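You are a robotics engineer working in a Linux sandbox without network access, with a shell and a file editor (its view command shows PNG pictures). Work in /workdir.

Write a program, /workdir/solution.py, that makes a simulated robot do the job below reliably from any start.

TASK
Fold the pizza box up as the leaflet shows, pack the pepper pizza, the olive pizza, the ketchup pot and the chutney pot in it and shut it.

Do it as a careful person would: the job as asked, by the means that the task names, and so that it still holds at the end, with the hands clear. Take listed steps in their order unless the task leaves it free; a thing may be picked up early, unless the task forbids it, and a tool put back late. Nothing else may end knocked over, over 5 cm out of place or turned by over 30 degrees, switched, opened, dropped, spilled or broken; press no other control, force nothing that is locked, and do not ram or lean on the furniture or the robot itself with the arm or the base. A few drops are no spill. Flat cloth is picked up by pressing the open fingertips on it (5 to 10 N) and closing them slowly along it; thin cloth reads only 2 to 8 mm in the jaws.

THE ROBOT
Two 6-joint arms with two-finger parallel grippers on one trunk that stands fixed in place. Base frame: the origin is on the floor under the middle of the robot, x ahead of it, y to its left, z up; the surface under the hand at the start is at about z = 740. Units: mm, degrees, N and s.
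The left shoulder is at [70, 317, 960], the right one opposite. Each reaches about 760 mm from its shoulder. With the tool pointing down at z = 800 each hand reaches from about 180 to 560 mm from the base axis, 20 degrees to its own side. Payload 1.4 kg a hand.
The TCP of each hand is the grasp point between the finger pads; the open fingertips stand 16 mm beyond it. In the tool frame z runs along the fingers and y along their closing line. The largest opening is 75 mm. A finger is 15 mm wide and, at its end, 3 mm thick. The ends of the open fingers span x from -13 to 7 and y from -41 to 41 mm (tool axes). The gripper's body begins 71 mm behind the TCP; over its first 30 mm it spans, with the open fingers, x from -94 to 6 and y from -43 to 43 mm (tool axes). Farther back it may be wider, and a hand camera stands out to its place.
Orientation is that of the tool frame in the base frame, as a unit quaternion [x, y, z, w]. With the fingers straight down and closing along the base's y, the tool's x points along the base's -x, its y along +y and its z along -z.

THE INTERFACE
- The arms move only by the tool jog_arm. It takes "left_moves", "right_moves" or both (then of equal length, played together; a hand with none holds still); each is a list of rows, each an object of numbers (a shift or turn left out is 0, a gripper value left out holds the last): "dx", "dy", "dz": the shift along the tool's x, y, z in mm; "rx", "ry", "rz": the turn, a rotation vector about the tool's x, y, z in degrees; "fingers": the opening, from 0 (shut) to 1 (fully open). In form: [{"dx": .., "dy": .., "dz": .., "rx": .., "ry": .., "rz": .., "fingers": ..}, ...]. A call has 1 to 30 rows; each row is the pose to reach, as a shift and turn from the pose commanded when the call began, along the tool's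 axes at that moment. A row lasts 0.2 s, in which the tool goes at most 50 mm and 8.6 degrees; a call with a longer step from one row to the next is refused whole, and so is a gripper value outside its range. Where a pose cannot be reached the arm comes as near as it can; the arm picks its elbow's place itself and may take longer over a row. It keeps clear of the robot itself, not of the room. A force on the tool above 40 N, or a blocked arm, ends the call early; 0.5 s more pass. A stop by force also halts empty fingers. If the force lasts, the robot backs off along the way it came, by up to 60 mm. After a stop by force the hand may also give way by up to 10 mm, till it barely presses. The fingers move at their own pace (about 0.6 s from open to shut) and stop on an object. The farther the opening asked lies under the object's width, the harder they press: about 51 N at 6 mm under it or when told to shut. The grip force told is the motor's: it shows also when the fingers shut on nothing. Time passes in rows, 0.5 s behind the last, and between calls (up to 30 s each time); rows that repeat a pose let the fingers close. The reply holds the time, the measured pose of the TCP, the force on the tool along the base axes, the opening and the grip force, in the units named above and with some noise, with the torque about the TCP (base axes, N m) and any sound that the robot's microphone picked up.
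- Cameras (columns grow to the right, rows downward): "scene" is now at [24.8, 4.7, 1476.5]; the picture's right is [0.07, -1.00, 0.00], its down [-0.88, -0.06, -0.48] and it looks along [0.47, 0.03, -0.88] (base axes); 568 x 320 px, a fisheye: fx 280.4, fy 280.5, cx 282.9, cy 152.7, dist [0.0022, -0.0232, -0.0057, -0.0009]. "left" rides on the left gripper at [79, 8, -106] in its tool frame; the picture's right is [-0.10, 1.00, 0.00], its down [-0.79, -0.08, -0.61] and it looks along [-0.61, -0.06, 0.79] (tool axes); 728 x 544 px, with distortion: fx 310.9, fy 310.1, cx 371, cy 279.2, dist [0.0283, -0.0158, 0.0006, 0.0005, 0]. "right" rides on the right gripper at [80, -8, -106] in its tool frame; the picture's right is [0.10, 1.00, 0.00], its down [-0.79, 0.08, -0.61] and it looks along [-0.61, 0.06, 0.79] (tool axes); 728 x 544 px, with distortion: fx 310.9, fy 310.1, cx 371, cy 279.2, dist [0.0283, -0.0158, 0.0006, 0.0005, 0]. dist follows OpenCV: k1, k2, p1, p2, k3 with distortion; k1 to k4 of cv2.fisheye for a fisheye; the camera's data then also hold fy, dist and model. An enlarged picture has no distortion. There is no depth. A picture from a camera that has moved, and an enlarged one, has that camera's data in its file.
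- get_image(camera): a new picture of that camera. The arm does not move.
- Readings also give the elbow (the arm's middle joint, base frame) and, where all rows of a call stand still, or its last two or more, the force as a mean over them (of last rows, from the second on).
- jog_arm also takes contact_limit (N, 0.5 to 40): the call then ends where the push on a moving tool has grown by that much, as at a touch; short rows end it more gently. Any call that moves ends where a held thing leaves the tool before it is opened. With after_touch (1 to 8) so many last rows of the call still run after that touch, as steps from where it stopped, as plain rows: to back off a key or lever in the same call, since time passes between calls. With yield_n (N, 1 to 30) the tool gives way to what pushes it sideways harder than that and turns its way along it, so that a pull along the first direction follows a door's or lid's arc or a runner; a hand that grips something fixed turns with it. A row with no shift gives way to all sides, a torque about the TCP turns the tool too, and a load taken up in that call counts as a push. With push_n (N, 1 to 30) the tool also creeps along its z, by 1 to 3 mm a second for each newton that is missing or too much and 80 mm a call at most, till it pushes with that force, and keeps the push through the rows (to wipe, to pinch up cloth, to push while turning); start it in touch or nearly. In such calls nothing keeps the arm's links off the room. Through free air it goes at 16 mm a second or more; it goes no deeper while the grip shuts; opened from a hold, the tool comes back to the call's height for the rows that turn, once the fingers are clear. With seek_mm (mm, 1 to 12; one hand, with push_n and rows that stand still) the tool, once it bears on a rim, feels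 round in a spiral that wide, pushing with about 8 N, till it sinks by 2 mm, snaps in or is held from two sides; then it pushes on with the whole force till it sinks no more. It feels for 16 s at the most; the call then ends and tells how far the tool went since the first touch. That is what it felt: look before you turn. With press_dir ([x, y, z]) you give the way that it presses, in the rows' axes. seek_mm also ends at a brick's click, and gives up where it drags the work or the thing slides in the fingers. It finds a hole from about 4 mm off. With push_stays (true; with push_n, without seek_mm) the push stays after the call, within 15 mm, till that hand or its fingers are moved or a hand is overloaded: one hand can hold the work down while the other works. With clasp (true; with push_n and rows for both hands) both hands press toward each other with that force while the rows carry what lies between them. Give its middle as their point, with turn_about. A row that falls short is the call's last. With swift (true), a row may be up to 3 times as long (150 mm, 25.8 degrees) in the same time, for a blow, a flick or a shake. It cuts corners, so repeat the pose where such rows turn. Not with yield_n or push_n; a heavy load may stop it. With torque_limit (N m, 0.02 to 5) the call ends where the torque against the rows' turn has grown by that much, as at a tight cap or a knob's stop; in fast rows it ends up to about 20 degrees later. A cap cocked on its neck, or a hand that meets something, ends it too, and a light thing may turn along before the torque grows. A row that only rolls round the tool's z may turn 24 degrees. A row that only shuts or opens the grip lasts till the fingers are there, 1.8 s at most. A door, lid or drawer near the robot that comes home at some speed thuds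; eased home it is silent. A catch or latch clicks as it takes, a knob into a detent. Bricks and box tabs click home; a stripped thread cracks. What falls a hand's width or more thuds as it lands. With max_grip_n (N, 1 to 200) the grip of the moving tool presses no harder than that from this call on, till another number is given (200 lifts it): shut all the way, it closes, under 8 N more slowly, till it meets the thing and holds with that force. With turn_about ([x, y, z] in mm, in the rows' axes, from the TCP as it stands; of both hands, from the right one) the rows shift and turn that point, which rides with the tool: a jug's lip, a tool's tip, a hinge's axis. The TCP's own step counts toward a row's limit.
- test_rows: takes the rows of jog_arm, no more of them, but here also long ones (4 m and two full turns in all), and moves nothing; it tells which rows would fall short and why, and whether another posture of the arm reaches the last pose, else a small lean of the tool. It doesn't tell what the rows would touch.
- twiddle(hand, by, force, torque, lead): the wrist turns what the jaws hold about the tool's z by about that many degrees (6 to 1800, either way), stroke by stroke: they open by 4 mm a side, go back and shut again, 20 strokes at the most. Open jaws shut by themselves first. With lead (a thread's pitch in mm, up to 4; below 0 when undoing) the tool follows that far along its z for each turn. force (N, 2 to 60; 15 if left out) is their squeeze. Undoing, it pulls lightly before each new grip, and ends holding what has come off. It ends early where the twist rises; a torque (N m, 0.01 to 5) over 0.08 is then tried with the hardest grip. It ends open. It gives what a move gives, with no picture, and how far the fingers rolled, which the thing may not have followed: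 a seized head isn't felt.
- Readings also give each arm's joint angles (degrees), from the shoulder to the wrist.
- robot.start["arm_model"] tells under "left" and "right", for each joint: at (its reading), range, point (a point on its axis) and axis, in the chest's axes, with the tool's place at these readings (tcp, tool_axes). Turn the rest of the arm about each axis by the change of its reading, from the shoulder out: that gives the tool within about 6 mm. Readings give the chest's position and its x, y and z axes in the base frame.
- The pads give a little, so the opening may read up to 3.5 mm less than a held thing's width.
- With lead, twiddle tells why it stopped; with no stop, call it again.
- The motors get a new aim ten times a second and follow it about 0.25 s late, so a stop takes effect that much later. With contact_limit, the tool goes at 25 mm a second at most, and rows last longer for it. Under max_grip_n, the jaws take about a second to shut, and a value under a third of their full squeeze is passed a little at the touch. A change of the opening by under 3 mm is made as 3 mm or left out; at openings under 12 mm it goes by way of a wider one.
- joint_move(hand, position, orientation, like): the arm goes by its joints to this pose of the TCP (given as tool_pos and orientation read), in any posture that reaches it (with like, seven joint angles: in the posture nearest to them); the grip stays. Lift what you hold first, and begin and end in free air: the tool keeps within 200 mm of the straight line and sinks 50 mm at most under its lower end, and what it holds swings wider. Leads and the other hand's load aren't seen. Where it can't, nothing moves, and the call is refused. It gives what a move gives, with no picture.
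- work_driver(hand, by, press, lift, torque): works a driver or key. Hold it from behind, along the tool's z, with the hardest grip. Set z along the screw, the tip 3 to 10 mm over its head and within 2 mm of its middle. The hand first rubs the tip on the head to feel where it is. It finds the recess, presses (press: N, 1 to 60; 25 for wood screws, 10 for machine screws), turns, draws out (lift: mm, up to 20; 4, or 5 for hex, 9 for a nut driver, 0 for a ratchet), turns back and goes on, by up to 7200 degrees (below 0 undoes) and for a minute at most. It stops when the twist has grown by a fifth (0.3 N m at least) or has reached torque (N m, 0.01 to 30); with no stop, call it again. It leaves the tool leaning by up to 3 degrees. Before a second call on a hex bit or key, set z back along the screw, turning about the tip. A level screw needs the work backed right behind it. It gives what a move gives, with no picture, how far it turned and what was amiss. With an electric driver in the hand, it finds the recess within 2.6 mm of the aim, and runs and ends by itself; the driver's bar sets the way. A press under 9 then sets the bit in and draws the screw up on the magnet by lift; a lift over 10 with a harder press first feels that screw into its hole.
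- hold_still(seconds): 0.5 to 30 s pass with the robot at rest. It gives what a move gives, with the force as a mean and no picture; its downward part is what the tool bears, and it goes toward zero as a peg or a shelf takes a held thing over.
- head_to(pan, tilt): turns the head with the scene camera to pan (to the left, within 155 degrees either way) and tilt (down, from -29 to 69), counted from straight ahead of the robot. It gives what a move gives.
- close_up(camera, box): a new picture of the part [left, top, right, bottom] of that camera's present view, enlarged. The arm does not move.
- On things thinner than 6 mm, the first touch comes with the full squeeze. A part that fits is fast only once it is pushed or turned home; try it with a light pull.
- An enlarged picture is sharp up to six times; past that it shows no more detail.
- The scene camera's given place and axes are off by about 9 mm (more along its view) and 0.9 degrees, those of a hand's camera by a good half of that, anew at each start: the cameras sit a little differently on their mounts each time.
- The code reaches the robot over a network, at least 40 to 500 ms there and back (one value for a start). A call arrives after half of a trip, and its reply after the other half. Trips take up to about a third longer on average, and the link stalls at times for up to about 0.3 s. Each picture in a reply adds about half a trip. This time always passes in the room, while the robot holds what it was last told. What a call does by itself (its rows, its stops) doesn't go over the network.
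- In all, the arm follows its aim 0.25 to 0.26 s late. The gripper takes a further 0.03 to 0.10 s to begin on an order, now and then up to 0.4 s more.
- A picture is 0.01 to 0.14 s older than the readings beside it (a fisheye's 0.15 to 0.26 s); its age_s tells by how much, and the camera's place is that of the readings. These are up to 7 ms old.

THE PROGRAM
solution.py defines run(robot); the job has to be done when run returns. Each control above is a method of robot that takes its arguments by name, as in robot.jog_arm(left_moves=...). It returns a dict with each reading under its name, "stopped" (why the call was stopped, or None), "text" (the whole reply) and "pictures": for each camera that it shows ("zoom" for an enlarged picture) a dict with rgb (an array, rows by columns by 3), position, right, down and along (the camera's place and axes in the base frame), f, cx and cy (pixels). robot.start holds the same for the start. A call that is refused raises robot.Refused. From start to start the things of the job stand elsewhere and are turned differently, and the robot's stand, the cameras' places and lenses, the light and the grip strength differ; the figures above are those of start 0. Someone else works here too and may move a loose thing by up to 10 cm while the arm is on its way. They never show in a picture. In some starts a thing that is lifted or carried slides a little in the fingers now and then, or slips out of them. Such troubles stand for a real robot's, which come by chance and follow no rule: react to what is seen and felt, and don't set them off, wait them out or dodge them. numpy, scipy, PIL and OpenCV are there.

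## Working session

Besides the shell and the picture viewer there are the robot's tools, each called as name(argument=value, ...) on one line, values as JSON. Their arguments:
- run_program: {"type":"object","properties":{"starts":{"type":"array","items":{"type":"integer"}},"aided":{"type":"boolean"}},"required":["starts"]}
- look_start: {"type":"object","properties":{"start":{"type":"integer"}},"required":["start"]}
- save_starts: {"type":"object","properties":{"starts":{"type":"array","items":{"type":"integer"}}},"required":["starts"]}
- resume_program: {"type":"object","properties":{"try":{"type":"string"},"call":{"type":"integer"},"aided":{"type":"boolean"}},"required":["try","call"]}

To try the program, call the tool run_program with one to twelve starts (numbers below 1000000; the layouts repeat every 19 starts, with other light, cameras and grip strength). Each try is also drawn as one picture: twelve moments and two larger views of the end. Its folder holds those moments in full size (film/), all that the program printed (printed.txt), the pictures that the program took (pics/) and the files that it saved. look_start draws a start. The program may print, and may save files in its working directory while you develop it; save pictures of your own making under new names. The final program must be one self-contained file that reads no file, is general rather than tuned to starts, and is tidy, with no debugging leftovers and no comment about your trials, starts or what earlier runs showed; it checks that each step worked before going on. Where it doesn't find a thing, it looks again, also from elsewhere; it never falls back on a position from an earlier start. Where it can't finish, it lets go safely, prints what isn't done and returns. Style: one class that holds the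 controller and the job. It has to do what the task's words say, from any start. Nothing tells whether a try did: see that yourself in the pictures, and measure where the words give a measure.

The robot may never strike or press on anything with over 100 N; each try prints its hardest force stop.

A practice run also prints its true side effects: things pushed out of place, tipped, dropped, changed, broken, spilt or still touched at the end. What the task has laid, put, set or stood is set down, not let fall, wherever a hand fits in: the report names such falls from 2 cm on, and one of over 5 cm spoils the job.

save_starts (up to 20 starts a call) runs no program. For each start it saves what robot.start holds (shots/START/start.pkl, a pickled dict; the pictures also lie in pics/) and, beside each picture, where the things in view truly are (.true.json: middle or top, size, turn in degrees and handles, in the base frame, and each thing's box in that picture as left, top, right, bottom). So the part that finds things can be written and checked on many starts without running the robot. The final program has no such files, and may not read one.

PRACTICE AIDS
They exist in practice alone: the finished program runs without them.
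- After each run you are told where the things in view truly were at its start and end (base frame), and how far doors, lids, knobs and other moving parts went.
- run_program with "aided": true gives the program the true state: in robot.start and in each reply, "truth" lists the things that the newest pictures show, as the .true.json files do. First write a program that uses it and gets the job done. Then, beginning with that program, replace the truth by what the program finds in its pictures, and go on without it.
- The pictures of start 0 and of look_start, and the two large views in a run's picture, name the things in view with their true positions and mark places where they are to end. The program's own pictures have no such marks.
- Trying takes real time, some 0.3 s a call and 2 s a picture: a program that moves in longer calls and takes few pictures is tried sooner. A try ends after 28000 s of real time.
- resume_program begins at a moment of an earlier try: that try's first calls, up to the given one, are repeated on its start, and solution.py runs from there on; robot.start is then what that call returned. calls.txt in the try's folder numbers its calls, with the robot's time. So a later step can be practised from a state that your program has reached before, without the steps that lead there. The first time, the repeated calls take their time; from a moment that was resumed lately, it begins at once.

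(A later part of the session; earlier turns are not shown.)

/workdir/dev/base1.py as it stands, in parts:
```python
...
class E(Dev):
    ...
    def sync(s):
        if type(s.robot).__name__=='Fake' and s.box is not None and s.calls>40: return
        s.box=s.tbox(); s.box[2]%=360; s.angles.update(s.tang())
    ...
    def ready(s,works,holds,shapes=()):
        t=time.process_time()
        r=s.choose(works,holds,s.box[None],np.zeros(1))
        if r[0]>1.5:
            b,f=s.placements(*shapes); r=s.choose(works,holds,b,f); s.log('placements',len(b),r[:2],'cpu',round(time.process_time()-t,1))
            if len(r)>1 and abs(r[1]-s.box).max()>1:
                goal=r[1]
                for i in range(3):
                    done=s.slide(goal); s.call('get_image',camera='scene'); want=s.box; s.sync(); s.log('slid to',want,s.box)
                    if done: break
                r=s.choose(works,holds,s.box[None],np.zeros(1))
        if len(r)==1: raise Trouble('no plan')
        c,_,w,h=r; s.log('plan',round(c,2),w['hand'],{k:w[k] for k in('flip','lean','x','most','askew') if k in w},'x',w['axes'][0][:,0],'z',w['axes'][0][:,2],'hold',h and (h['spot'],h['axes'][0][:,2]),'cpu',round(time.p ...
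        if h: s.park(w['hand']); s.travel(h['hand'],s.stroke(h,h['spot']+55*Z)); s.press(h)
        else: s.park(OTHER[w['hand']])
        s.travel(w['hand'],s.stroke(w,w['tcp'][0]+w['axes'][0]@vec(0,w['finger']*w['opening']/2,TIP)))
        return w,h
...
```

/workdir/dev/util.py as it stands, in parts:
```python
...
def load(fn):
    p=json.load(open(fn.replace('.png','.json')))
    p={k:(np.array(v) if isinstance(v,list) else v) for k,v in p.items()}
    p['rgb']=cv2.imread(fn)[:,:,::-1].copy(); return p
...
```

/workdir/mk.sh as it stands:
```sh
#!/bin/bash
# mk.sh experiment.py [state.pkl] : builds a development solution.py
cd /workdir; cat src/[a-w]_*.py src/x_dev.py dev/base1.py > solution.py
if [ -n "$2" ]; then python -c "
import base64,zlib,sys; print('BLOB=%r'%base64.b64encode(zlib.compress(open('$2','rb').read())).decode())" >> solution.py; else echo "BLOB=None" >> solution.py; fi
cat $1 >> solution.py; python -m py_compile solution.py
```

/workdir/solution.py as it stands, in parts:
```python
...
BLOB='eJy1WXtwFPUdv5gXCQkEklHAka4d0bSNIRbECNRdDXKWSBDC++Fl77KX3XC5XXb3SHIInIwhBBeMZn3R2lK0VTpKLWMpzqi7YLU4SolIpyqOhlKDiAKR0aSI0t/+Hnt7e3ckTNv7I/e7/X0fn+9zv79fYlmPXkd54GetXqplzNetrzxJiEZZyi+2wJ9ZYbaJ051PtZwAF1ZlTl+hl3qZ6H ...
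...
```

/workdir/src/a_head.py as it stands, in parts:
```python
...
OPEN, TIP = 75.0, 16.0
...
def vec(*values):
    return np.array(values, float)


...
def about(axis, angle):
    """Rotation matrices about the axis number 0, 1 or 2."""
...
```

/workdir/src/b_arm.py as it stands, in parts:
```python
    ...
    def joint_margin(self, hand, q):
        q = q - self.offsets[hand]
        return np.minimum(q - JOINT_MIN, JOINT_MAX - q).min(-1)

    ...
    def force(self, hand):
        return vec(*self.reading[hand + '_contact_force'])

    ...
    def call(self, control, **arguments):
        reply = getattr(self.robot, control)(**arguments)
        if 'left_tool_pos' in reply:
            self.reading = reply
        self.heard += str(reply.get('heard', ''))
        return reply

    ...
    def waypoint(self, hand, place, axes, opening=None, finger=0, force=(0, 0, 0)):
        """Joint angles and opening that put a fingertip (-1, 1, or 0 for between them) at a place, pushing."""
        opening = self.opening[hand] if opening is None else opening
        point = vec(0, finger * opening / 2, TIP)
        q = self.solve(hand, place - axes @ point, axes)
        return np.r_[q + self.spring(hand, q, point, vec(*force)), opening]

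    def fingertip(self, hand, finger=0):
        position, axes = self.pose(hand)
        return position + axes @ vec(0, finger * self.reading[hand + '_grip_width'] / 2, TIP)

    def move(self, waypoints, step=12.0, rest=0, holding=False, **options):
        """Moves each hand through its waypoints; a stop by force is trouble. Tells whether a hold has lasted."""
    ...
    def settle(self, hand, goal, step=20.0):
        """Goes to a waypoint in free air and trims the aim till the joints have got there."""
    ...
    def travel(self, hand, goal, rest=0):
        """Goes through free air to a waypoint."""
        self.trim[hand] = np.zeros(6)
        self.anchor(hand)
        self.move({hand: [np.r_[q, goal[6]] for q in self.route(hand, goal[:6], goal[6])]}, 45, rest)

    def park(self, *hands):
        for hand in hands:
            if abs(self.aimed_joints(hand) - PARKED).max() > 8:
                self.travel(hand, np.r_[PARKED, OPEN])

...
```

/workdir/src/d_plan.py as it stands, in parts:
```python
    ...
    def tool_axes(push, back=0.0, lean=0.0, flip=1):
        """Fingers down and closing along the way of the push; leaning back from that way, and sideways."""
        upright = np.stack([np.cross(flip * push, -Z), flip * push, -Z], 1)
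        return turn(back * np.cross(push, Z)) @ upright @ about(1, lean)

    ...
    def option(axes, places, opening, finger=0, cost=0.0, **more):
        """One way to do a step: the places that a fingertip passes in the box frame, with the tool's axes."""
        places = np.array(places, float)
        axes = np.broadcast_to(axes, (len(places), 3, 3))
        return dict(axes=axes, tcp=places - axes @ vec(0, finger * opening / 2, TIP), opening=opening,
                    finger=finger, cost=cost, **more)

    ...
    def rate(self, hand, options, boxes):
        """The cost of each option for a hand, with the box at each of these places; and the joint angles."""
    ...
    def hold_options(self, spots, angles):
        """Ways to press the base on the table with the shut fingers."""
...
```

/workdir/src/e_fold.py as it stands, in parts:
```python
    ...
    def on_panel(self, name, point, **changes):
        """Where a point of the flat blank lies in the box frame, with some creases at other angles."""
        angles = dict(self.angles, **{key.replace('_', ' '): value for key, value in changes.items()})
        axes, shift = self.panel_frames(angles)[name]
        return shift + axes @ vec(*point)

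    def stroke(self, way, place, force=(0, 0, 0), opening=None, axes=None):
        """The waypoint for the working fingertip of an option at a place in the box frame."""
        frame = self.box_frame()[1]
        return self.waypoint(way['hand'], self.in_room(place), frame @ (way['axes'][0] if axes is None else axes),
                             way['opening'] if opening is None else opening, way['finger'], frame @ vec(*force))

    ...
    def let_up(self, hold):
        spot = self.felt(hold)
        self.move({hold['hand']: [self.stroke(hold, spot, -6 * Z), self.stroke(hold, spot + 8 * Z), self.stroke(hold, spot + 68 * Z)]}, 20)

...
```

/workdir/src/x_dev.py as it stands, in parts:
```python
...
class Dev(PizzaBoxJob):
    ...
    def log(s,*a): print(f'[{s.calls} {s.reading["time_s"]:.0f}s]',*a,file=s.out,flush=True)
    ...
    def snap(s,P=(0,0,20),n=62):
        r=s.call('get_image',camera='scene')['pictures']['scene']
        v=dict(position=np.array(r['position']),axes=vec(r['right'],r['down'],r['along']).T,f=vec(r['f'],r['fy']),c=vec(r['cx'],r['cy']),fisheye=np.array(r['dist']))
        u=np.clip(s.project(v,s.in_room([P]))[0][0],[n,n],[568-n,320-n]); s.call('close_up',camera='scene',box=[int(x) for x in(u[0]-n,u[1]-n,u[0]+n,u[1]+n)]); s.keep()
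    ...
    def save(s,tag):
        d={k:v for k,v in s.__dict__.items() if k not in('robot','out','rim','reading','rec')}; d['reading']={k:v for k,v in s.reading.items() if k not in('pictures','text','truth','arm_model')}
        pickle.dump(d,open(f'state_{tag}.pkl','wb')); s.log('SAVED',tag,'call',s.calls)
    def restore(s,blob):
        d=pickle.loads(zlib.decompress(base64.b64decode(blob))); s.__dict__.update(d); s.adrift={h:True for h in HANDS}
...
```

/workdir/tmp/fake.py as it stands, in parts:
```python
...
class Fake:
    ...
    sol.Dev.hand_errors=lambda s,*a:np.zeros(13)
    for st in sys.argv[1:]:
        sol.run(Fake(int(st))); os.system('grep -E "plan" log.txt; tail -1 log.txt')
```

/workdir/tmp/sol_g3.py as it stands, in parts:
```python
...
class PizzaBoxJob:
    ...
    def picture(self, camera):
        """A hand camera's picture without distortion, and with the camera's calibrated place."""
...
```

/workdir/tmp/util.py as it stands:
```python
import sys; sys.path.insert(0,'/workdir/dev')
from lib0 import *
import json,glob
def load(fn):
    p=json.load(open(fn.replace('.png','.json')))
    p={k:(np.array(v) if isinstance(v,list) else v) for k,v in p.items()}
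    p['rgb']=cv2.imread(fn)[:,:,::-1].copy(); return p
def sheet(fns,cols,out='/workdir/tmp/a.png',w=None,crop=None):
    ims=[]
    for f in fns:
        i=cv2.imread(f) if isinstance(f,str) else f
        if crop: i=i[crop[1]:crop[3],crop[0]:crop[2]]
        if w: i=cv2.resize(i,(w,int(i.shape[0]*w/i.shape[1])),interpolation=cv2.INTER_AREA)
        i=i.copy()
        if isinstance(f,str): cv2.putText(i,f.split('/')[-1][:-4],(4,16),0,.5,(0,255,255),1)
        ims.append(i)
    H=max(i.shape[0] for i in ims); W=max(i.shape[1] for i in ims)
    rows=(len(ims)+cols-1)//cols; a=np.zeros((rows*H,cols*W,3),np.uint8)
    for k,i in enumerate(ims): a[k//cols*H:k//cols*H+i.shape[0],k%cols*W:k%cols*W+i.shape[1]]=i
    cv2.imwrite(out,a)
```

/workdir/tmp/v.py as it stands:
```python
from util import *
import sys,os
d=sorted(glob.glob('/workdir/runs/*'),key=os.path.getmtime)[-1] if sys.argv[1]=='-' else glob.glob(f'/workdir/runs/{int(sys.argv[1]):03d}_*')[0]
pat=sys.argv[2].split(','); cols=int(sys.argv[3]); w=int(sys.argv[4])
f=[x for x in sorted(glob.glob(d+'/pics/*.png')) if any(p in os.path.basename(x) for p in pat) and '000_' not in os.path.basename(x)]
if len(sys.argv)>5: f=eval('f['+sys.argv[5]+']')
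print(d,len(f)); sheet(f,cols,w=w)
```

View /workdir/tmp/a.png

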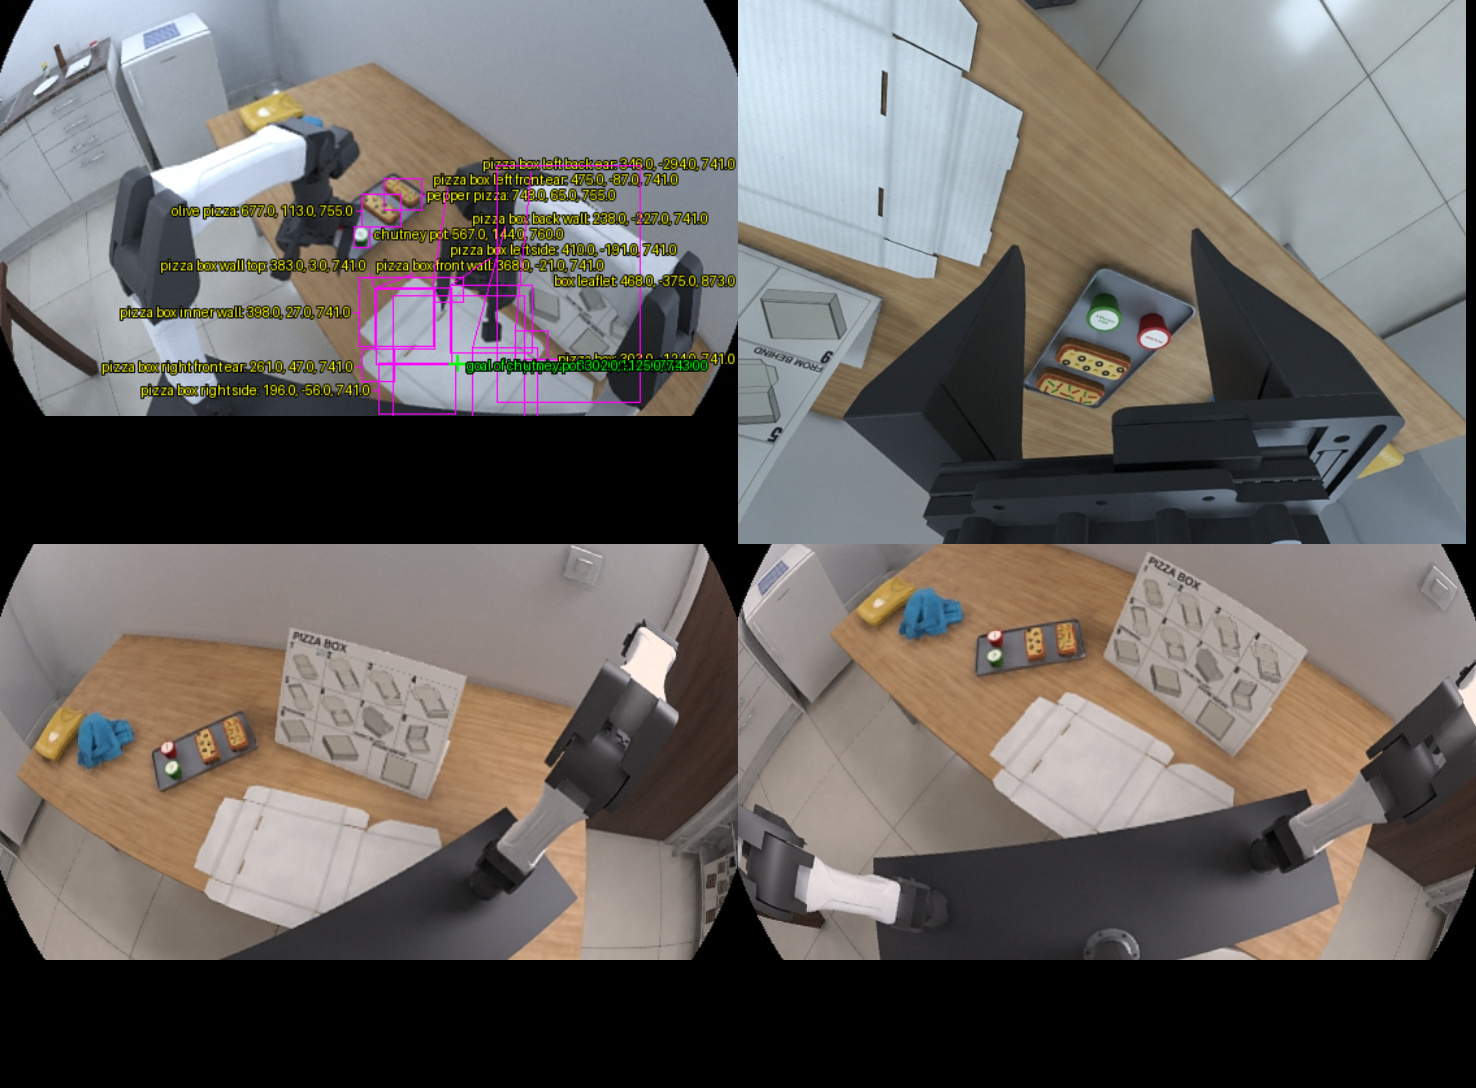

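```bash
cd /workdir && cat > dev/h1.py <<'E'
def run(robot):
    s=E(robot); s.restore(BLOB); h='left'
    s.park('right'); s.obstacles.pop('tray')
    A=s.tool_axes(Y,0,0,1)
    A=about(1,-32)@np.diag([-1.,1,-1])
    P=vec(672,232,744)
    g=s.waypoint(h,P+70*Z,A,30); s.log(g)
    s.travel(h,g,rest=2); s.picture(h); s.settle(h,s.waypoint(h,P+25*Z,A,30)); s.picture(h)
    s.call('close_up',camera=h,box=[260,200,480,420])
    s.move({h:[s.waypoint(h,P,A,30)]},6); s.log(s.fingertip(h),s.force(h))
    s.move({h:[s.waypoint(h,P,A,0)]},6,rest=5,max_grip_n=40); s.log(s.fingertip(h),s.force(h),s.reading['left_grip_width'])
    s.call('close_up',camera=h,box=[260,200,480,420])
    for d in(10,20,30,40):
        s.move({h:[s.waypoint(h,P+vec(-d*.5,d,0),A,0)]},5); s.call('get_image',camera='scene'); s.log(s.fingertip(h),s.force(h),s.reading['left_grip_width'],s.T['olive pizza']['centre'],s.T['olive pizza']['yaw'])
    s.call('close_up',camera=h,box=[260,200,480,420])
    s.move({h:[s.waypoint(h,P+vec(-20,40,0),A,30)]*3+[s.waypoint(h,P+vec(-20,40,50),A,30)]},10)
    print(open('log.txt').read())
E
./mk.sh dev/h1.py runs/037_start8/state_right_wing.pkl
```

```text
(no output)
```

resume_program(try="037_start8", call=725, aided=true)

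```text
start 8: the program ran to its end; ended at 1351 s after 24 calls; force stops 0; side effects: none; picture: runs/039_start8/film.png
truly, at the start (base frame, mm): pizza box middle [340.0, -9.0, 741.0], turned 137.0 degrees; pepper pizza middle [720.0, -13.0, 755.0], turned 178.0 degrees; pizza box inside top [338.0, -10.0, 743.0], turned 137.0 degrees; olive pizza middle [719.0, 73.0, 755.0], turned -178.0 degrees; ketchup pot middle [757.0, 181.0, 760.0], turned -180.0 degrees; chutney pot middle [681.0, 181.0, 760.0], turned -180.0 degrees; pizza box back wall middle [256.0, -98.0, 741.0], turned to -0.0 degrees (shut 90.0, open 0.0); pizza box left back ear middle [349.0, -184.0, 741.0], turned to 0.0 degrees (shut 90.0, open 0.0); pizza box left side middle [432.0, -96.0, 741.0], turned to 0.0 degrees (shut 90.0, open 0.0); pizza box lid middle [177.0, -183.0, 741.0], turned to 0.0 degrees (shut 90.0, open 0.0); pizza box left lid wing middle [259.0, -265.0, 741.0], turned to 0.0 degrees (shut 90.0, open 0.0); pizza box right front ear middle [331.0, 167.0, 741.0], turned to -0.0 degrees (shut 90.0, open 0.0); pizza box right back ear middle [164.0, -11.0, 741.0], turned to 0.0 degrees (shut 90.0, open 0.0); pizza box right side middle [247.0, 77.0, 741.0], turned to 0.0 degrees (shut 90.0, open 0.0); pizza box right lid wing middle [89.0, -106.0, 741.0], turned to 0.0 degrees (shut 90.0, open 0.0); box leaflet middle [530.0, -304.0, 873.0], turned -144.0 degrees
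truly, at the end (base frame, mm): pizza box middle [460.0, 75.0, 742.0], turned 151.0 degrees; pepper pizza middle [705.0, 23.0, 755.0], turned 177.0 degrees; pizza box inside top [459.0, 74.0, 743.0], turned 151.0 degrees; olive pizza middle [707.0, 109.0, 755.0], turned -179.0 degrees; ketchup pot middle [746.0, 217.0, 760.0], turned 179.0 degrees; chutney pot middle [671.0, 213.0, 760.0], turned 179.0 degrees; serving tray middle [706.0, 130.0, 747.0], turned 179.0 degrees; pizza box wall top middle [506.0, 157.0, 792.0], turned to 81.1 degrees (shut 90.0, open 0.0); pizza box inner wall middle [504.0, 154.0, 768.0], turned to 98.0 degrees (shut 90.0, open 0.0); pizza box left side middle [548.0, 26.0, 767.0], turned to 91.4 degrees (shut 90.0, open 0.0); pizza box right side middle [372.0, 124.0, 767.0], turned to 91.5 degrees (shut 90.0, open 0.0); blue t-shirt middle [928.0, 414.0, 772.0], its own corners (two of the hem, then the upper outer ends) [[869.0, 467.0, 741.0], [926.0, 422.0, 741.0], [893.0, 310.0, 741.0], [944.0, 507.0, 741.0]], the middle of its top edge [971.0, 339.0, 745.0], 20% lying open; pizza box left back ear middle [478.0, -43.0, 766.0], turned to 85.8 degrees (shut 90.0, open 0.0); pizza box right back ear middle [350.0, 27.0, 766.0], turned to 84.7 degrees (shut 90.0, open 0.0); pizza box back wall middle [401.0, -31.0, 742.0], turned to -0.0 degrees (shut 90.0, open 0.0); pizza box lid flap middle [299.0, -215.0, 762.0], turned to 82.0 degrees (shut 90.0, open 0.0)
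truly, parts that move: pizza box back wall turns from 90 (shut) to 0 (open) degrees: -0 at the start, -0.2 to 0.2 on the way, -0 at the end; pizza box left back ear turns from 90 (shut) to 0 (open) degrees: 0 at the start, 0 to 86.5 on the way, 85.8 at the end; pizza box left side turns from 90 (shut) to 0 (open) degrees: 0 at the start, 0 to 91.5 on the way, 91.4 at the end; pizza box lid turns from 90 (shut) to 0 (open) degrees: 0 at the start, 0 to 0.3 on the way, 0 at the end; pizza box left lid wing turns from 90 (shut) to 0 (open) degrees: 0 at the start, 0 to 151.2 on the way, 85.5 at the end; pizza box right front ear turns from 90 (shut) to 0 (open) degrees: -0 at the start, -0 to -0 on the way, -0 at the end; pizza box right back ear turns from 90 (shut) to 0 (open) degrees: 0 at the start, 0 to 85.4 on the way, 84.7 at the end; pizza box right side turns from 90 (shut) to 0 (open) degrees: 0 at the start, 0 to 91.5 on the way, 91.5 at the end
[727 1328s] [ 7.  68.5 35.8 44.  93.7  6.  30. ]
[737 1340s] [674.3 233.2 752.4] [-5.1 -0.2 11.3]
[738 1343s] [677.5 234.7 748.1] [-14.2   1.5   1.4] 0.0
[741 1344s] [671.8 241.1 745.3] [13.2 -2.3 -1.9] 0.0 [720.0, 72.0, 755.0] -178.0
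[743 1345s] [667.  249.  745.4] [13.7 -3.5 -1.7] 0.0 [719.0, 76.0, 755.0] -178.0
[745 1347s] [661.7 259.  744.9] [ 8.2 -3.  -1.8] 0.0 [714.0, 86.0, 755.0] -178.0
[747 1348s] [657.2 268.5 745. ] [12.4 -3.3 -1.7] 0.0 [711.0, 95.0, 755.0] -178.0
```

```bash
cd /workdir && python tmp/v.py 39 zoom,left 3 420; cat runs/039_start8/pics/*.true.json 2>/dev/null | head -c 300; grep -l "serving tray" -r shots/*/pics/*.true.json | head -3
```

```text
/workdir/runs/039_start8 6
shots/10/pics/000_left.true.json
shots/10/pics/000_right.true.json
shots/10/pics/000_scene.true.json
```

View /workdir/tmp/a.png

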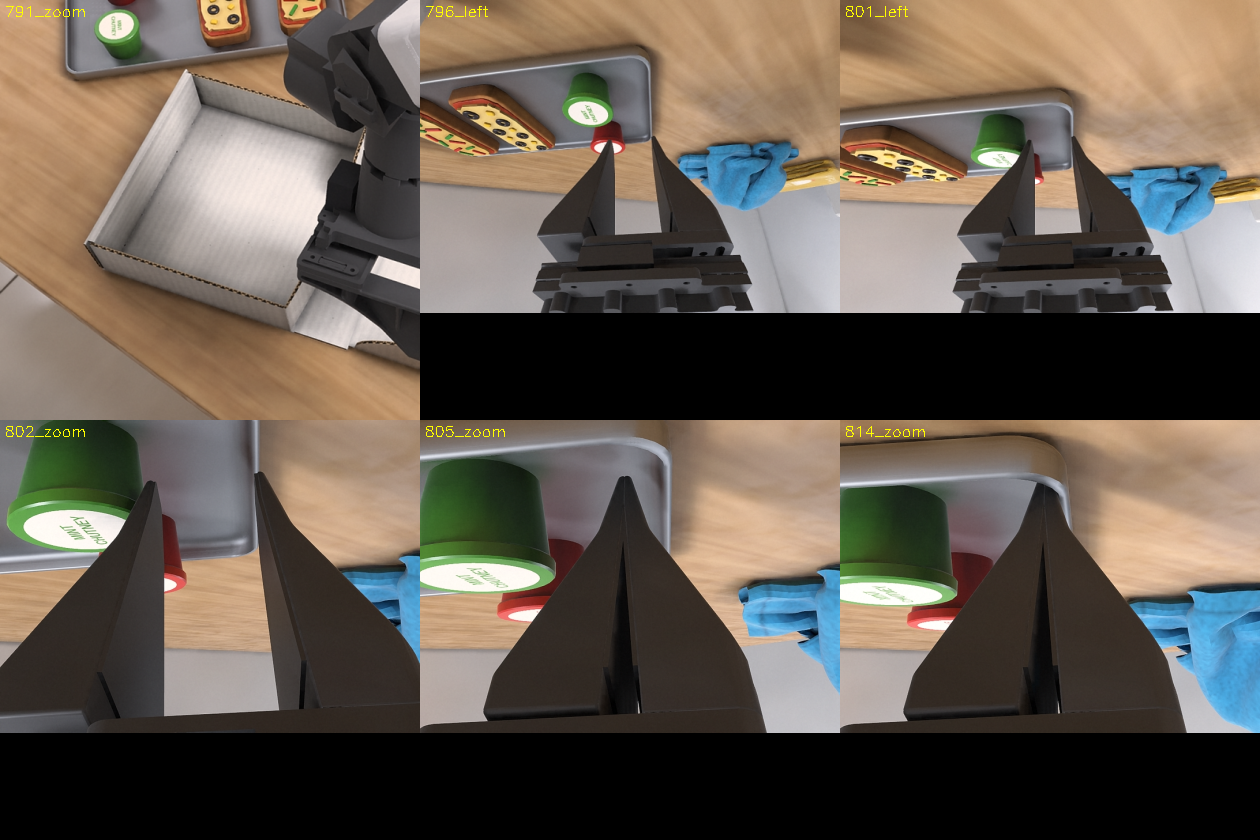

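```bash
cd /workdir && python - <<'E'
import json,glob,numpy as np
names={}
for st in range(19):
    T={}
    for f in glob.glob(f'shots/{st}/pics/*.true.json'):
        for t in json.load(open(f))['things']: T[t['name']]=t
    for n in T:
        if 'pizza' not in n and 'pot' not in n: names.setdefault(n,[]).append(st)
    if 'serving tray' in T:
        t=T['serving tray']; c,s=np.cos(np.radians(t['yaw'])),np.sin(np.radians(t['yaw']))
        o=[(n[:3],np.round((np.array(T[n]['centre'][:2])-t['centre'][:2])@np.array([[c,-s],[s,c]])).tolist(),(T[n]['yaw']-t['yaw'])%360) for n in('pepper pizza','olive pizza','ketchup pot','chutney pot') if n in T]
        print(st,t['centre'],t['size'],t['yaw'],o)
print(names)
E
```

```text
4 [550.0, 107.0, 747.0] [150.0, 300.0, 14.0] -135.0 [('pep', [1.0, 104.0], 358.0), ('oli', [0.0, 18.0], 2.0), ('ket', [-38.0, -89.0], 0.0), ('chu', [37.0, -90.0], 0.0)]
10 [502.0, 132.0, 747.0] [150.0, 300.0, 14.0] 109.0 [('pep', [-0.0, 104.0], 358.0), ('oli', [-0.0, 18.0], 2.0), ('ket', [-38.0, -89.0], 0.0), ('chu', [38.0, -90.0], 0.0)]
16 [576.0, 187.0, 747.0] [150.0, 300.0, 14.0] 138.0 [('pep', [1.0, 105.0], 358.0), ('oli', [0.0, 19.0], 2.0), ('ket', [-39.0, -89.0], 0.0), ('chu', [37.0, -89.0], 0.0)]
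{'blue t-shirt': [1, 2, 6, 14, 17], 'serving tray': [4, 10, 16], 'box leaflet': [8, 9]}
```

```bash
cd /workdir
cat > dev/h2.py <<'E'
class F(E):
    def lid_pose(s,x,lean,flip,wall,lid,inset=0):
        back=np.interp(wall+lid,[0,60,90,135,180],[25,25,10,-15,-35])
        axes=s.tool_axes(-Y,back,lean,flip)
        e=np.interp(wall+lid,[0,12,90,135],[0,12,14,24])
        on=s.on_panel('lid',(x,331-e,-inset),back_wall=wall,lid=lid)
        c=s.on_panel('lid',(x,331,0),back_wall=wall,lid=lid)
        z=s.tool_axes(-Y,back,0,flip)[:,2]; n=s.tool_axes(-Y,back,0,1)[:,1]
        tip=c+e*z
        return (tip if (tip-on)@(s.on_panel('lid',(x,331,-1),back_wall=wall,lid=lid)-c)>0 else on),axes
    def lid_options(s):
        o=[]
        for x,lean,flip in itertools.product((-30,0,30),(-30,-15,0,15,30),(1,-1)):
            p,a=zip(*[s.lid_pose(x,lean,flip,w,l) for w,l in((0,0),(0,0),(45,0),(90,0),(90,30))])
            p=list(p); p[0]=p[0]+vec(0,10,70)
            o.append(s.option(np.array(a),p,OPEN,-flip,(lean/45)**2+abs(x)/100,x=x,lean=lean,flip=flip))
        return o
def run(robot):
    s=F(robot); s.restore(BLOB); s.sync()
    w,hold=s.ready(s.lid_options(),s.hold_options([(x,y,0) for x in(-55,0,55) for y in(-55,0)],s.angles)); h=w['hand']
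    def P(wall,lid,d=(0,0,0),f=(0,0,0),o=OPEN,ask=None):
        p,a=s.lid_pose(w['x'],w['lean'],w['flip'],wall,lid); r=s.stroke(w,p+d,f,o,a); return np.r_[r[:6],o if ask is None else ask]
    def T(tag): s.call('get_image',camera='scene'); s.st(tag,h,w['finger'])
    s.settle(h,P(0,0,(0,10,15))); s.move({h:[P(0,0,(0,10,1)),P(0,0,(0,0,1)),P(0,0,(0,0,1),(0,-5,0))]},5); T('touch')
    s.move({h:[P(a,0,f=(0,-4,1)) for a in(2,4,6)]},5); T('6')
    s.move({h:[P(a,0,f=(0,-2,1)) for a in(9,12,16,20)]},8); T('20')
    for a in(45,70,90): s.move({h:[P(b,0,f=(0,-1,0)) for b in np.linspace(a-20,a,5)]},15); T(str(a))
    s.move({h:[P(90,b,f=(0,-1,0)) for b in np.linspace(5,30,6)]},15); T('l30'); s.snap()
    s.call('hold_still',seconds=20); T('dwell')
    s.w=w; s.hold=hold; s.save('lid30')
    print(open('log.txt').read())
E
./mk.sh dev/h2.py runs/037_start8/state_right_wing.pkl
```

```text
(no output)
```

resume_program(try="037_start8", call=725, aided=true)

```text
start 8: the program crashed; ended at 1322 s after 0 calls; force stops 0; side effects: none; picture: runs/040_start8/film.png
truly, at the start (base frame, mm): pizza box middle [340.0, -9.0, 741.0], turned 137.0 degrees; pepper pizza middle [720.0, -13.0, 755.0], turned 178.0 degrees; pizza box inside top [338.0, -10.0, 743.0], turned 137.0 degrees; olive pizza middle [719.0, 73.0, 755.0], turned -178.0 degrees; ketchup pot middle [757.0, 181.0, 760.0], turned -180.0 degrees; chutney pot middle [681.0, 181.0, 760.0], turned -180.0 degrees; pizza box back wall middle [256.0, -98.0, 741.0], turned to -0.0 degrees (shut 90.0, open 0.0); pizza box left back ear middle [349.0, -184.0, 741.0], turned to 0.0 degrees (shut 90.0, open 0.0); pizza box left side middle [432.0, -96.0, 741.0], turned to 0.0 degrees (shut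 90.0, open 0.0); pizza box lid middle [177.0, -183.0, 741.0], turned to 0.0 degrees (shut 90.0, open 0.0); pizza box left lid wing middle [259.0, -265.0, 741.0], turned to 0.0 degrees (shut 90.0, open 0.0); pizza box right front ear middle [331.0, 167.0, 741.0], turned to -0.0 degrees (shut 90.0, open 0.0); pizza box right back ear middle [164.0, -11.0, 741.0], turned to 0.0 degrees (shut 90.0, open 0.0); pizza box right side middle [247.0, 77.0, 741.0], turned to 0.0 degrees (shut 90.0, open 0.0); pizza box right lid wing middle [89.0, -106.0, 741.0], turned to 0.0 degrees (shut 90.0, open 0.0); box leaflet middle [530.0, -304.0, 873.0], turned -144.0 degrees
truly, at the end (base frame, mm): pizza box middle [460.0, 75.0, 742.0], turned 151.0 degrees; pepper pizza middle [720.0, -13.0, 755.0], turned 178.0 degrees; pizza box inside top [459.0, 74.0, 743.0], turned 151.0 degrees; olive pizza middle [719.0, 73.0, 755.0], turned -178.0 degrees; ketchup pot middle [757.0, 181.0, 760.0], turned -180.0 degrees; chutney pot middle [681.0, 181.0, 760.0], turned -180.0 degrees; pizza box right lid wing middle [258.0, -89.0, 761.0], turned to 91.8 degrees (shut 90.0, open 0.0); pizza box lid middle [344.0, -133.0, 741.0], turned to 0.0 degrees (shut 90.0, open 0.0); pizza box right back ear middle [350.0, 27.0, 766.0], turned to 84.7 degrees (shut 90.0, open 0.0); pizza box back wall middle [401.0, -31.0, 742.0], turned to -0.0 degrees (shut 90.0, open 0.0); pizza box lid flap middle [299.0, -215.0, 762.0], turned to 82.0 degrees (shut 90.0, open 0.0); pizza box left lid wing middle [429.0, -184.0, 761.0], turned to 85.5 degrees (shut 90.0, open 0.0); pizza box left back ear middle [478.0, -43.0, 766.0], turned to 85.8 degrees (shut 90.0, open 0.0); pizza box right side middle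 [372.0, 124.0, 767.0], turned to 91.5 degrees (shut 90.0, open 0.0); pizza box left side middle [548.0, 26.0, 767.0], turned to 91.4 degrees (shut 90.0, open 0.0); pizza box wall top middle [506.0, 157.0, 792.0], turned to 81.1 degrees (shut 90.0, open 0.0)
truly, parts that move: pizza box back wall turns from 90 (shut) to 0 (open) degrees: -0 at the start, -0 to -0 on the way, -0 at the end; pizza box left back ear turns from 90 (shut) to 0 (open) degrees: 0 at the start, 0 to 85.8 on the way, 85.8 at the end; pizza box left side turns from 90 (shut) to 0 (open) degrees: 0 at the start, 0 to 91.4 on the way, 91.4 at the end; pizza box lid turns from 90 (shut) to 0 (open) degrees: 0 at the start, 0 to 0 on the way, 0 at the end; pizza box left lid wing turns from 90 (shut) to 0 (open) degrees: 0 at the start, 0 to 85.5 on the way, 85.5 at the end; pizza box right front ear turns from 90 (shut) to 0 (open) degrees: -0 at the start, -0 to 89.6 on the way, 89.6 at the end; pizza box right back ear turns from 90 (shut) to 0 (open) degrees: 0 at the start, 0 to 84.7 on the way, 84.7 at the end; pizza box right side turns from 90 (shut) to 0 (open) degrees: 0 at the start, 0 to 91.5 on the way, 91.5 at the end
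Traceback (most recent call last):
  File "solution.py", line 1143, in run
    w,hold=s.ready(s.lid_options(),s.hold_options([(x,y,0) for x in(-55,0,55) for y in(-55,0)],s.angles)); h=w['hand']
           ~~~~~~~^^^^^^^^^^^^^^^^^^^^^^^^^^^^^^^^^^^^^^^^^^^^^^^^^^^^^^^^^^^^^^^^^^^^^^^^^^^^^^^^^^^^^^^
  File "solution.py", line 1092, in ready
    if len(r)==1: raise Trouble('no plan')
                  ^^^^^^^^^^^^^^^^^^^^^^^^
<run_path>.Trouble: no plan
```

```bash
cd /workdir && python - <<'E'
s=open('tmp/fake.py').read()
s=s.replace("    for st in sys.argv[1:]:\n        sol.run(Fake(int(st)));","""    for st in sys.argv[1:]:
        f=Fake(int(st))
        if sol.BLOB:
            import zlib,base64; d=pickle.loads(zlib.decompress(base64.b64decode(sol.BLOB))); f.r=dict(d['reading']); f.p=dict(d['aim'])
        sol.run(f);""")
open('tmp/fake.py','w').write(s)
E
cat > tmp/t3.py <<'E'
import fake,os,numpy as np
from fake import sol,Fake
os.chdir('/workdir/tmp/fk')
s=sol.F(Fake(8)); s.restore(sol.BLOB); s.sync()
o=s.lid_options()
for h in sol.HANDS:
    c,q=s.rate(h,o,s.box[None])
    m=s.joint_margin(h,q[0]).min(-1)
    for i in np.argsort(-m)[:4]: print(h,o[i]['x'],o[i]['lean'],o[i]['flip'],c[0,i],m[i]); print(q[0,i][[1,3,4]])
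E
cd tmp; python t3.py
```

```text
left -30 -30 1 inf -8.595910293392492
[[ 69.8  86.7  13.8  69.5 127.1  30.6]
 [ 41.3  32.1  65.4  54.3 104.7   5.9]
 [ 23.9  29.3  78.4  42.7  81.7  -1.1]]
left -30 -15 1 inf -8.595910293392492
[[ 67.1  86.2  13.8  83.1 118.7  35.5]
 [ 40.3  59.9  13.8  93.3 102.4   8.5]
 [ 24.3  49.8  40.9  74.8  82.4  -2.9]]
left 0 -15 1 inf -8.595910293392492
[[ 68.9  86.1  13.8  84.3 118.6  37.6]
 [ 41.   45.7  39.5  81.9 102.6   9.3]
 [ 24.   39.   59.7  66.8  82.3  -3.2]]
left 0 -30 1 inf -8.595910293392492
[[ 71.8  86.5  13.8  71.2 127.5  33.1]
 [ 42.2  24.7  76.6  50.8 105.1   6.8]
 [ 23.5  22.5  88.4  39.6  81.5  -1.5]]
right -30 -30 1 inf -10.970075399854684
[[ 16.8  13.7 161.6 -33.2  95.9  50.5]
 [ 42.4  37.4  55.9  67.1 115.2  69.6]
 [ 46.6  68.3  13.8  96.1 120.6  73.3]]
right -30 30 -1 inf -11.107831623120106
[[  38.7   28.2  166.7  -48.9  108.9 -111.3]
 [  52.1   35.    69.4   60.8  118.1 -100. ]
 [  54.    71.9   13.8   96.9  120.6  -98.1]]
right 0 -30 1 inf -12.157273207309842
[[ 23.3  10.9 165.9 -34.   99.9  55.8]
 [ 46.   35.4  59.   67.7 116.4  73.5]
 [ 49.5  68.2  13.8  98.  120.7  76.7]]
right 0 30 -1 inf -12.902147618830298
[[  48.    27.3  168.1  -46.2  113.9 -102.9]
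 [  55.9   34.7   69.7   62.8  119.   -95.7]
 [  57.    71.9   13.8   98.7  120.4  -94.6]]
```

```bash
cd /workdir && python - <<'E'
s=open('dev/h2.py').read()
s=s.replace("def lid_pose(s,x,lean,flip,wall,lid,inset=0):\n        back=np.interp(wall+lid,[0,60,90,135,180],[25,25,10,-15,-35])","def lid_pose(s,x,lean,flip,top,wall,lid,inset=0):\n        back=np.interp(wall+lid,[0,20,70,130],[10,15,top,top])")
s=s.replace("for x,lean,flip in itertools.product((-30,0,30),(-30,-15,0,15,30),(1,-1)):","for x,lean,flip,top in itertools.product((-30,0,30),(-30,-15,0,15,30),(1,-1),(30,45,60)):")
s=s.replace("s.lid_pose(x,lean,flip,w,l)","s.lid_pose(x,lean,flip,top,w,l)").replace("x=x,lean=lean,flip=flip))","x=x,lean=lean,flip=flip,top=top))").replace("w['flip'],wall,lid)","w['flip'],w['top'],wall,lid)")
s=s.replace("(90,30))])","(90,35))])").replace("np.linspace(5,30,6)","np.linspace(5,35,6)")
s=s.replace("    s.w=w; s.hold=hold; s.save('lid30')","""    s.w=w; s.hold=hold; s.save('lid30')
    s.move({h:[P(90-b,35-b*.7) for b in np.linspace(0,45,9)]+[P(45,3,(0,10,40))]},15); s.let_up(hold); s.park('left'); T('rest'); s.snap((0,60,60),80); s.save('raised')""")
open('dev/h2.py','w').write(s)
s=open('dev/base1.py').read()
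s=s.replace("('flip','lean','x','most','askew')","('flip','lean','x','most','askew','top')")
open('dev/base1.py','w').write(s)
E
./mk.sh dev/h2.py runs/037_start8/state_right_wing.pkl; cd tmp; python fake.py 8 | grep -E "plan|Troub|Error" | cut -c1-220
```

```text
[725 1321s] plan 0.16 right {'flip': 1, 'lean': 0, 'x': 0, 'top': 60} x [1. 0. 0.] z [ 0.  -0.2 -1. ] hold (array([ 55., -55.,   3.]), array([-0.3,  0. , -0.9])) cpu 0.3
[725 1321s] plan 0.16 right {'flip': 1, 'lean': 0, 'x': 0, 'top': 60} x [1. 0. 0.] z [ 0.  -0.2 -1. ] hold (array([ 55., -55.,   3.]), array([-0.3,  0. , -0.9])) cpu 0.3
```

resume_program(try="037_start8", call=725, aided=true)

```text
start 8: the program ran to its end; ended at 1398 s after 37 calls; force stops 0; side effects: none; picture: runs/041_start8/film.png
truly, at the start (base frame, mm): pizza box middle [340.0, -9.0, 741.0], turned 137.0 degrees; pepper pizza middle [720.0, -13.0, 755.0], turned 178.0 degrees; pizza box inside top [338.0, -10.0, 743.0], turned 137.0 degrees; olive pizza middle [719.0, 73.0, 755.0], turned -178.0 degrees; ketchup pot middle [757.0, 181.0, 760.0], turned -180.0 degrees; chutney pot middle [681.0, 181.0, 760.0], turned -180.0 degrees; pizza box back wall middle [256.0, -98.0, 741.0], turned to -0.0 degrees (shut 90.0, open 0.0); pizza box left back ear middle [349.0, -184.0, 741.0], turned to 0.0 degrees (shut 90.0, open 0.0); pizza box left side middle [432.0, -96.0, 741.0], turned to 0.0 degrees (shut 90.0, open 0.0); pizza box lid middle [177.0, -183.0, 741.0], turned to 0.0 degrees (shut 90.0, open 0.0); pizza box left lid wing middle [259.0, -265.0, 741.0], turned to 0.0 degrees (shut 90.0, open 0.0); pizza box right front ear middle [331.0, 167.0, 741.0], turned to -0.0 degrees (shut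 90.0, open 0.0); pizza box right back ear middle [164.0, -11.0, 741.0], turned to 0.0 degrees (shut 90.0, open 0.0); pizza box right side middle [247.0, 77.0, 741.0], turned to 0.0 degrees (shut 90.0, open 0.0); pizza box right lid wing middle [89.0, -106.0, 741.0], turned to 0.0 degrees (shut 90.0, open 0.0); box leaflet middle [530.0, -304.0, 873.0], turned -144.0 degrees
truly, at the end (base frame, mm): pizza box middle [460.0, 75.0, 741.0], turned 151.0 degrees; pepper pizza middle [720.0, -13.0, 755.0], turned 178.0 degrees; pizza box inside top [459.0, 74.0, 743.0], turned 151.0 degrees; olive pizza middle [719.0, 73.0, 755.0], turned -178.0 degrees; ketchup pot middle [757.0, 181.0, 760.0], turned -180.0 degrees; chutney pot middle [681.0, 181.0, 760.0], turned -180.0 degrees; pizza box lid flap middle [303.0, -207.0, 803.0], turned to 82.3 degrees (shut 90.0, open 0.0); pizza box lid middle [345.0, -131.0, 763.0], turned to 10.7 degrees (shut 90.0, open 0.0); pizza box right lid wing middle [262.0, -83.0, 783.0], turned to 91.8 degrees (shut 90.0, open 0.0); pizza box left lid wing middle [432.0, -178.0, 783.0], turned to 85.5 degrees (shut 90.0, open 0.0); pizza box back wall middle [401.0, -31.0, 742.0], turned to 1.7 degrees (shut 90.0, open 0.0); pizza box right back ear middle [350.0, 27.0, 766.0], turned to 85.4 degrees (shut 90.0, open 0.0); pizza box left back ear middle [478.0, -43.0, 766.0], turned to 86.4 degrees (shut 90.0, open 0.0); box leaflet middle [530.0, -304.0, 873.0], turned -144.0 degrees; pizza box right side middle [372.0, 124.0, 767.0], turned to 90.8 degrees (shut 90.0, open 0.0); pizza box left side middle [549.0, 26.0, 767.0], turned to 91.2 degrees (shut 90.0, open 0.0)
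truly, parts that move: pizza box back wall turns from 90 (shut) to 0 (open) degrees: -0 at the start, -0 to 1.7 on the way, 1.7 at the end; pizza box left back ear turns from 90 (shut) to 0 (open) degrees: 0 at the start, 0 to 86.4 on the way, 86.4 at the end; pizza box left side turns from 90 (shut) to 0 (open) degrees: 0 at the start, 0 to 91.4 on the way, 91.2 at the end; pizza box lid turns from 90 (shut) to 0 (open) degrees: 0 at the start, 0 to 48.9 on the way, 10.7 at the end; pizza box left lid wing turns from 90 (shut) to 0 (open) degrees: 0 at the start, 0 to 85.5 on the way, 85.5 at the end; pizza box right front ear turns from 90 (shut) to 0 (open) degrees: -0 at the start, -0 to 89.6 on the way, 89.6 at the end; pizza box right back ear turns from 90 (shut) to 0 (open) degrees: 0 at the start, 0 to 85.4 on the way, 85.4 at the end; pizza box right side turns from 90 (shut) to 0 (open) degrees: 0 at the start, 0 to 91.5 on the way, 90.8 at the end
[725 1321s] plan 0.16 right {'flip': 1, 'lean': 0, 'x': 0, 'top': 60} x [1. 0. 0.] z [ 0.  -0.2 -1. ] hold (array([ 55., -55.,   3.]), array([-0.3,  0. , -0.9])) cpu 0.3
[733 1338s] hold l tip [ 58.6 -55.6  -0.8] F [ 1.4  0.9 25. ] lag [4.7 0.3 0.1] w 0.0 g 23.2  box[460.  75. 151.]
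[740 1348s] touch r tip [ -0.5 326.2   0.3] F [-1.2 -1.5 -0.8] lag [-2.9 -2.2  0.3] w 75.1 g 0.1  box[460.  75. 151.]
[742 1350s] 6 r tip [ -0.8 325.6  17. ] F [-4.2 -1.2 -2.5] lag [-1.8 -2.5 -0.1] w 75.1 g 0.1 L=2 box[460.  75. 151.]
[744 1353s] 20 r tip [ -0.8 315.7  65.2] F [-0.5  1.5 -3.9] lag [-1.1 -2.3  0.3] w 75.1 g 0.1 L=9 box[460.  75. 151.]
[746 1356s] 45 r tip [  0.4 263.3 148.8] F [-1.4  3.1 -1.1] lag [-1.5 -2.6  0.4] w 75.1 g 0.0 L=27 box[460.  75. 151.]
[748 1359s] 70 r tip [  1.8 176.4 204.2] F [-1.7  0.6  2.4] lag [-2.4 -0.7  0.4] w 75.1 g 0.0 L=41 F=85 box[460.  75. 151.]
[750 1361s] 90 r tip [  3.5 100.2 218.3] F [ 4.   5.3 -0.6] lag [-0.8  0.4 -0. ] w 75.1 g 0.1 BW=2 box[460.  75. 151.]
[752 1364s] l30 r tip [  3.5   7.  183.7] F [ 3.4  7.4 -0.3] lag [-1.5 -0.1 -0.1] w 75.1 g 0.1  box[460.  75. 151.]
[756 1385s] dwell r tip [  3.3   5.2 183.8] F [0.6 1.5 0.5] lag [-1.  -0.2 -0.4] w 75.1 g 0.1  box[460.  75. 151.]
[756 1385s] SAVED lid30 call 756
[760 1398s] rest r tip [  3.1 256.9 201.5] F [ 2.6  0.4 -2.6] lag [ 0.4 -0.1 -1.2] w 75.1 g 0.1 L=11 F=82 box[460.  75. 151.]
[762 1398s] SAVED raised call 762
```

```bash
cd /workdir && python tmp/v.py 41 scene,zoom 4 380 "-9:"
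```

```text
/workdir/runs/041_start8 9
```

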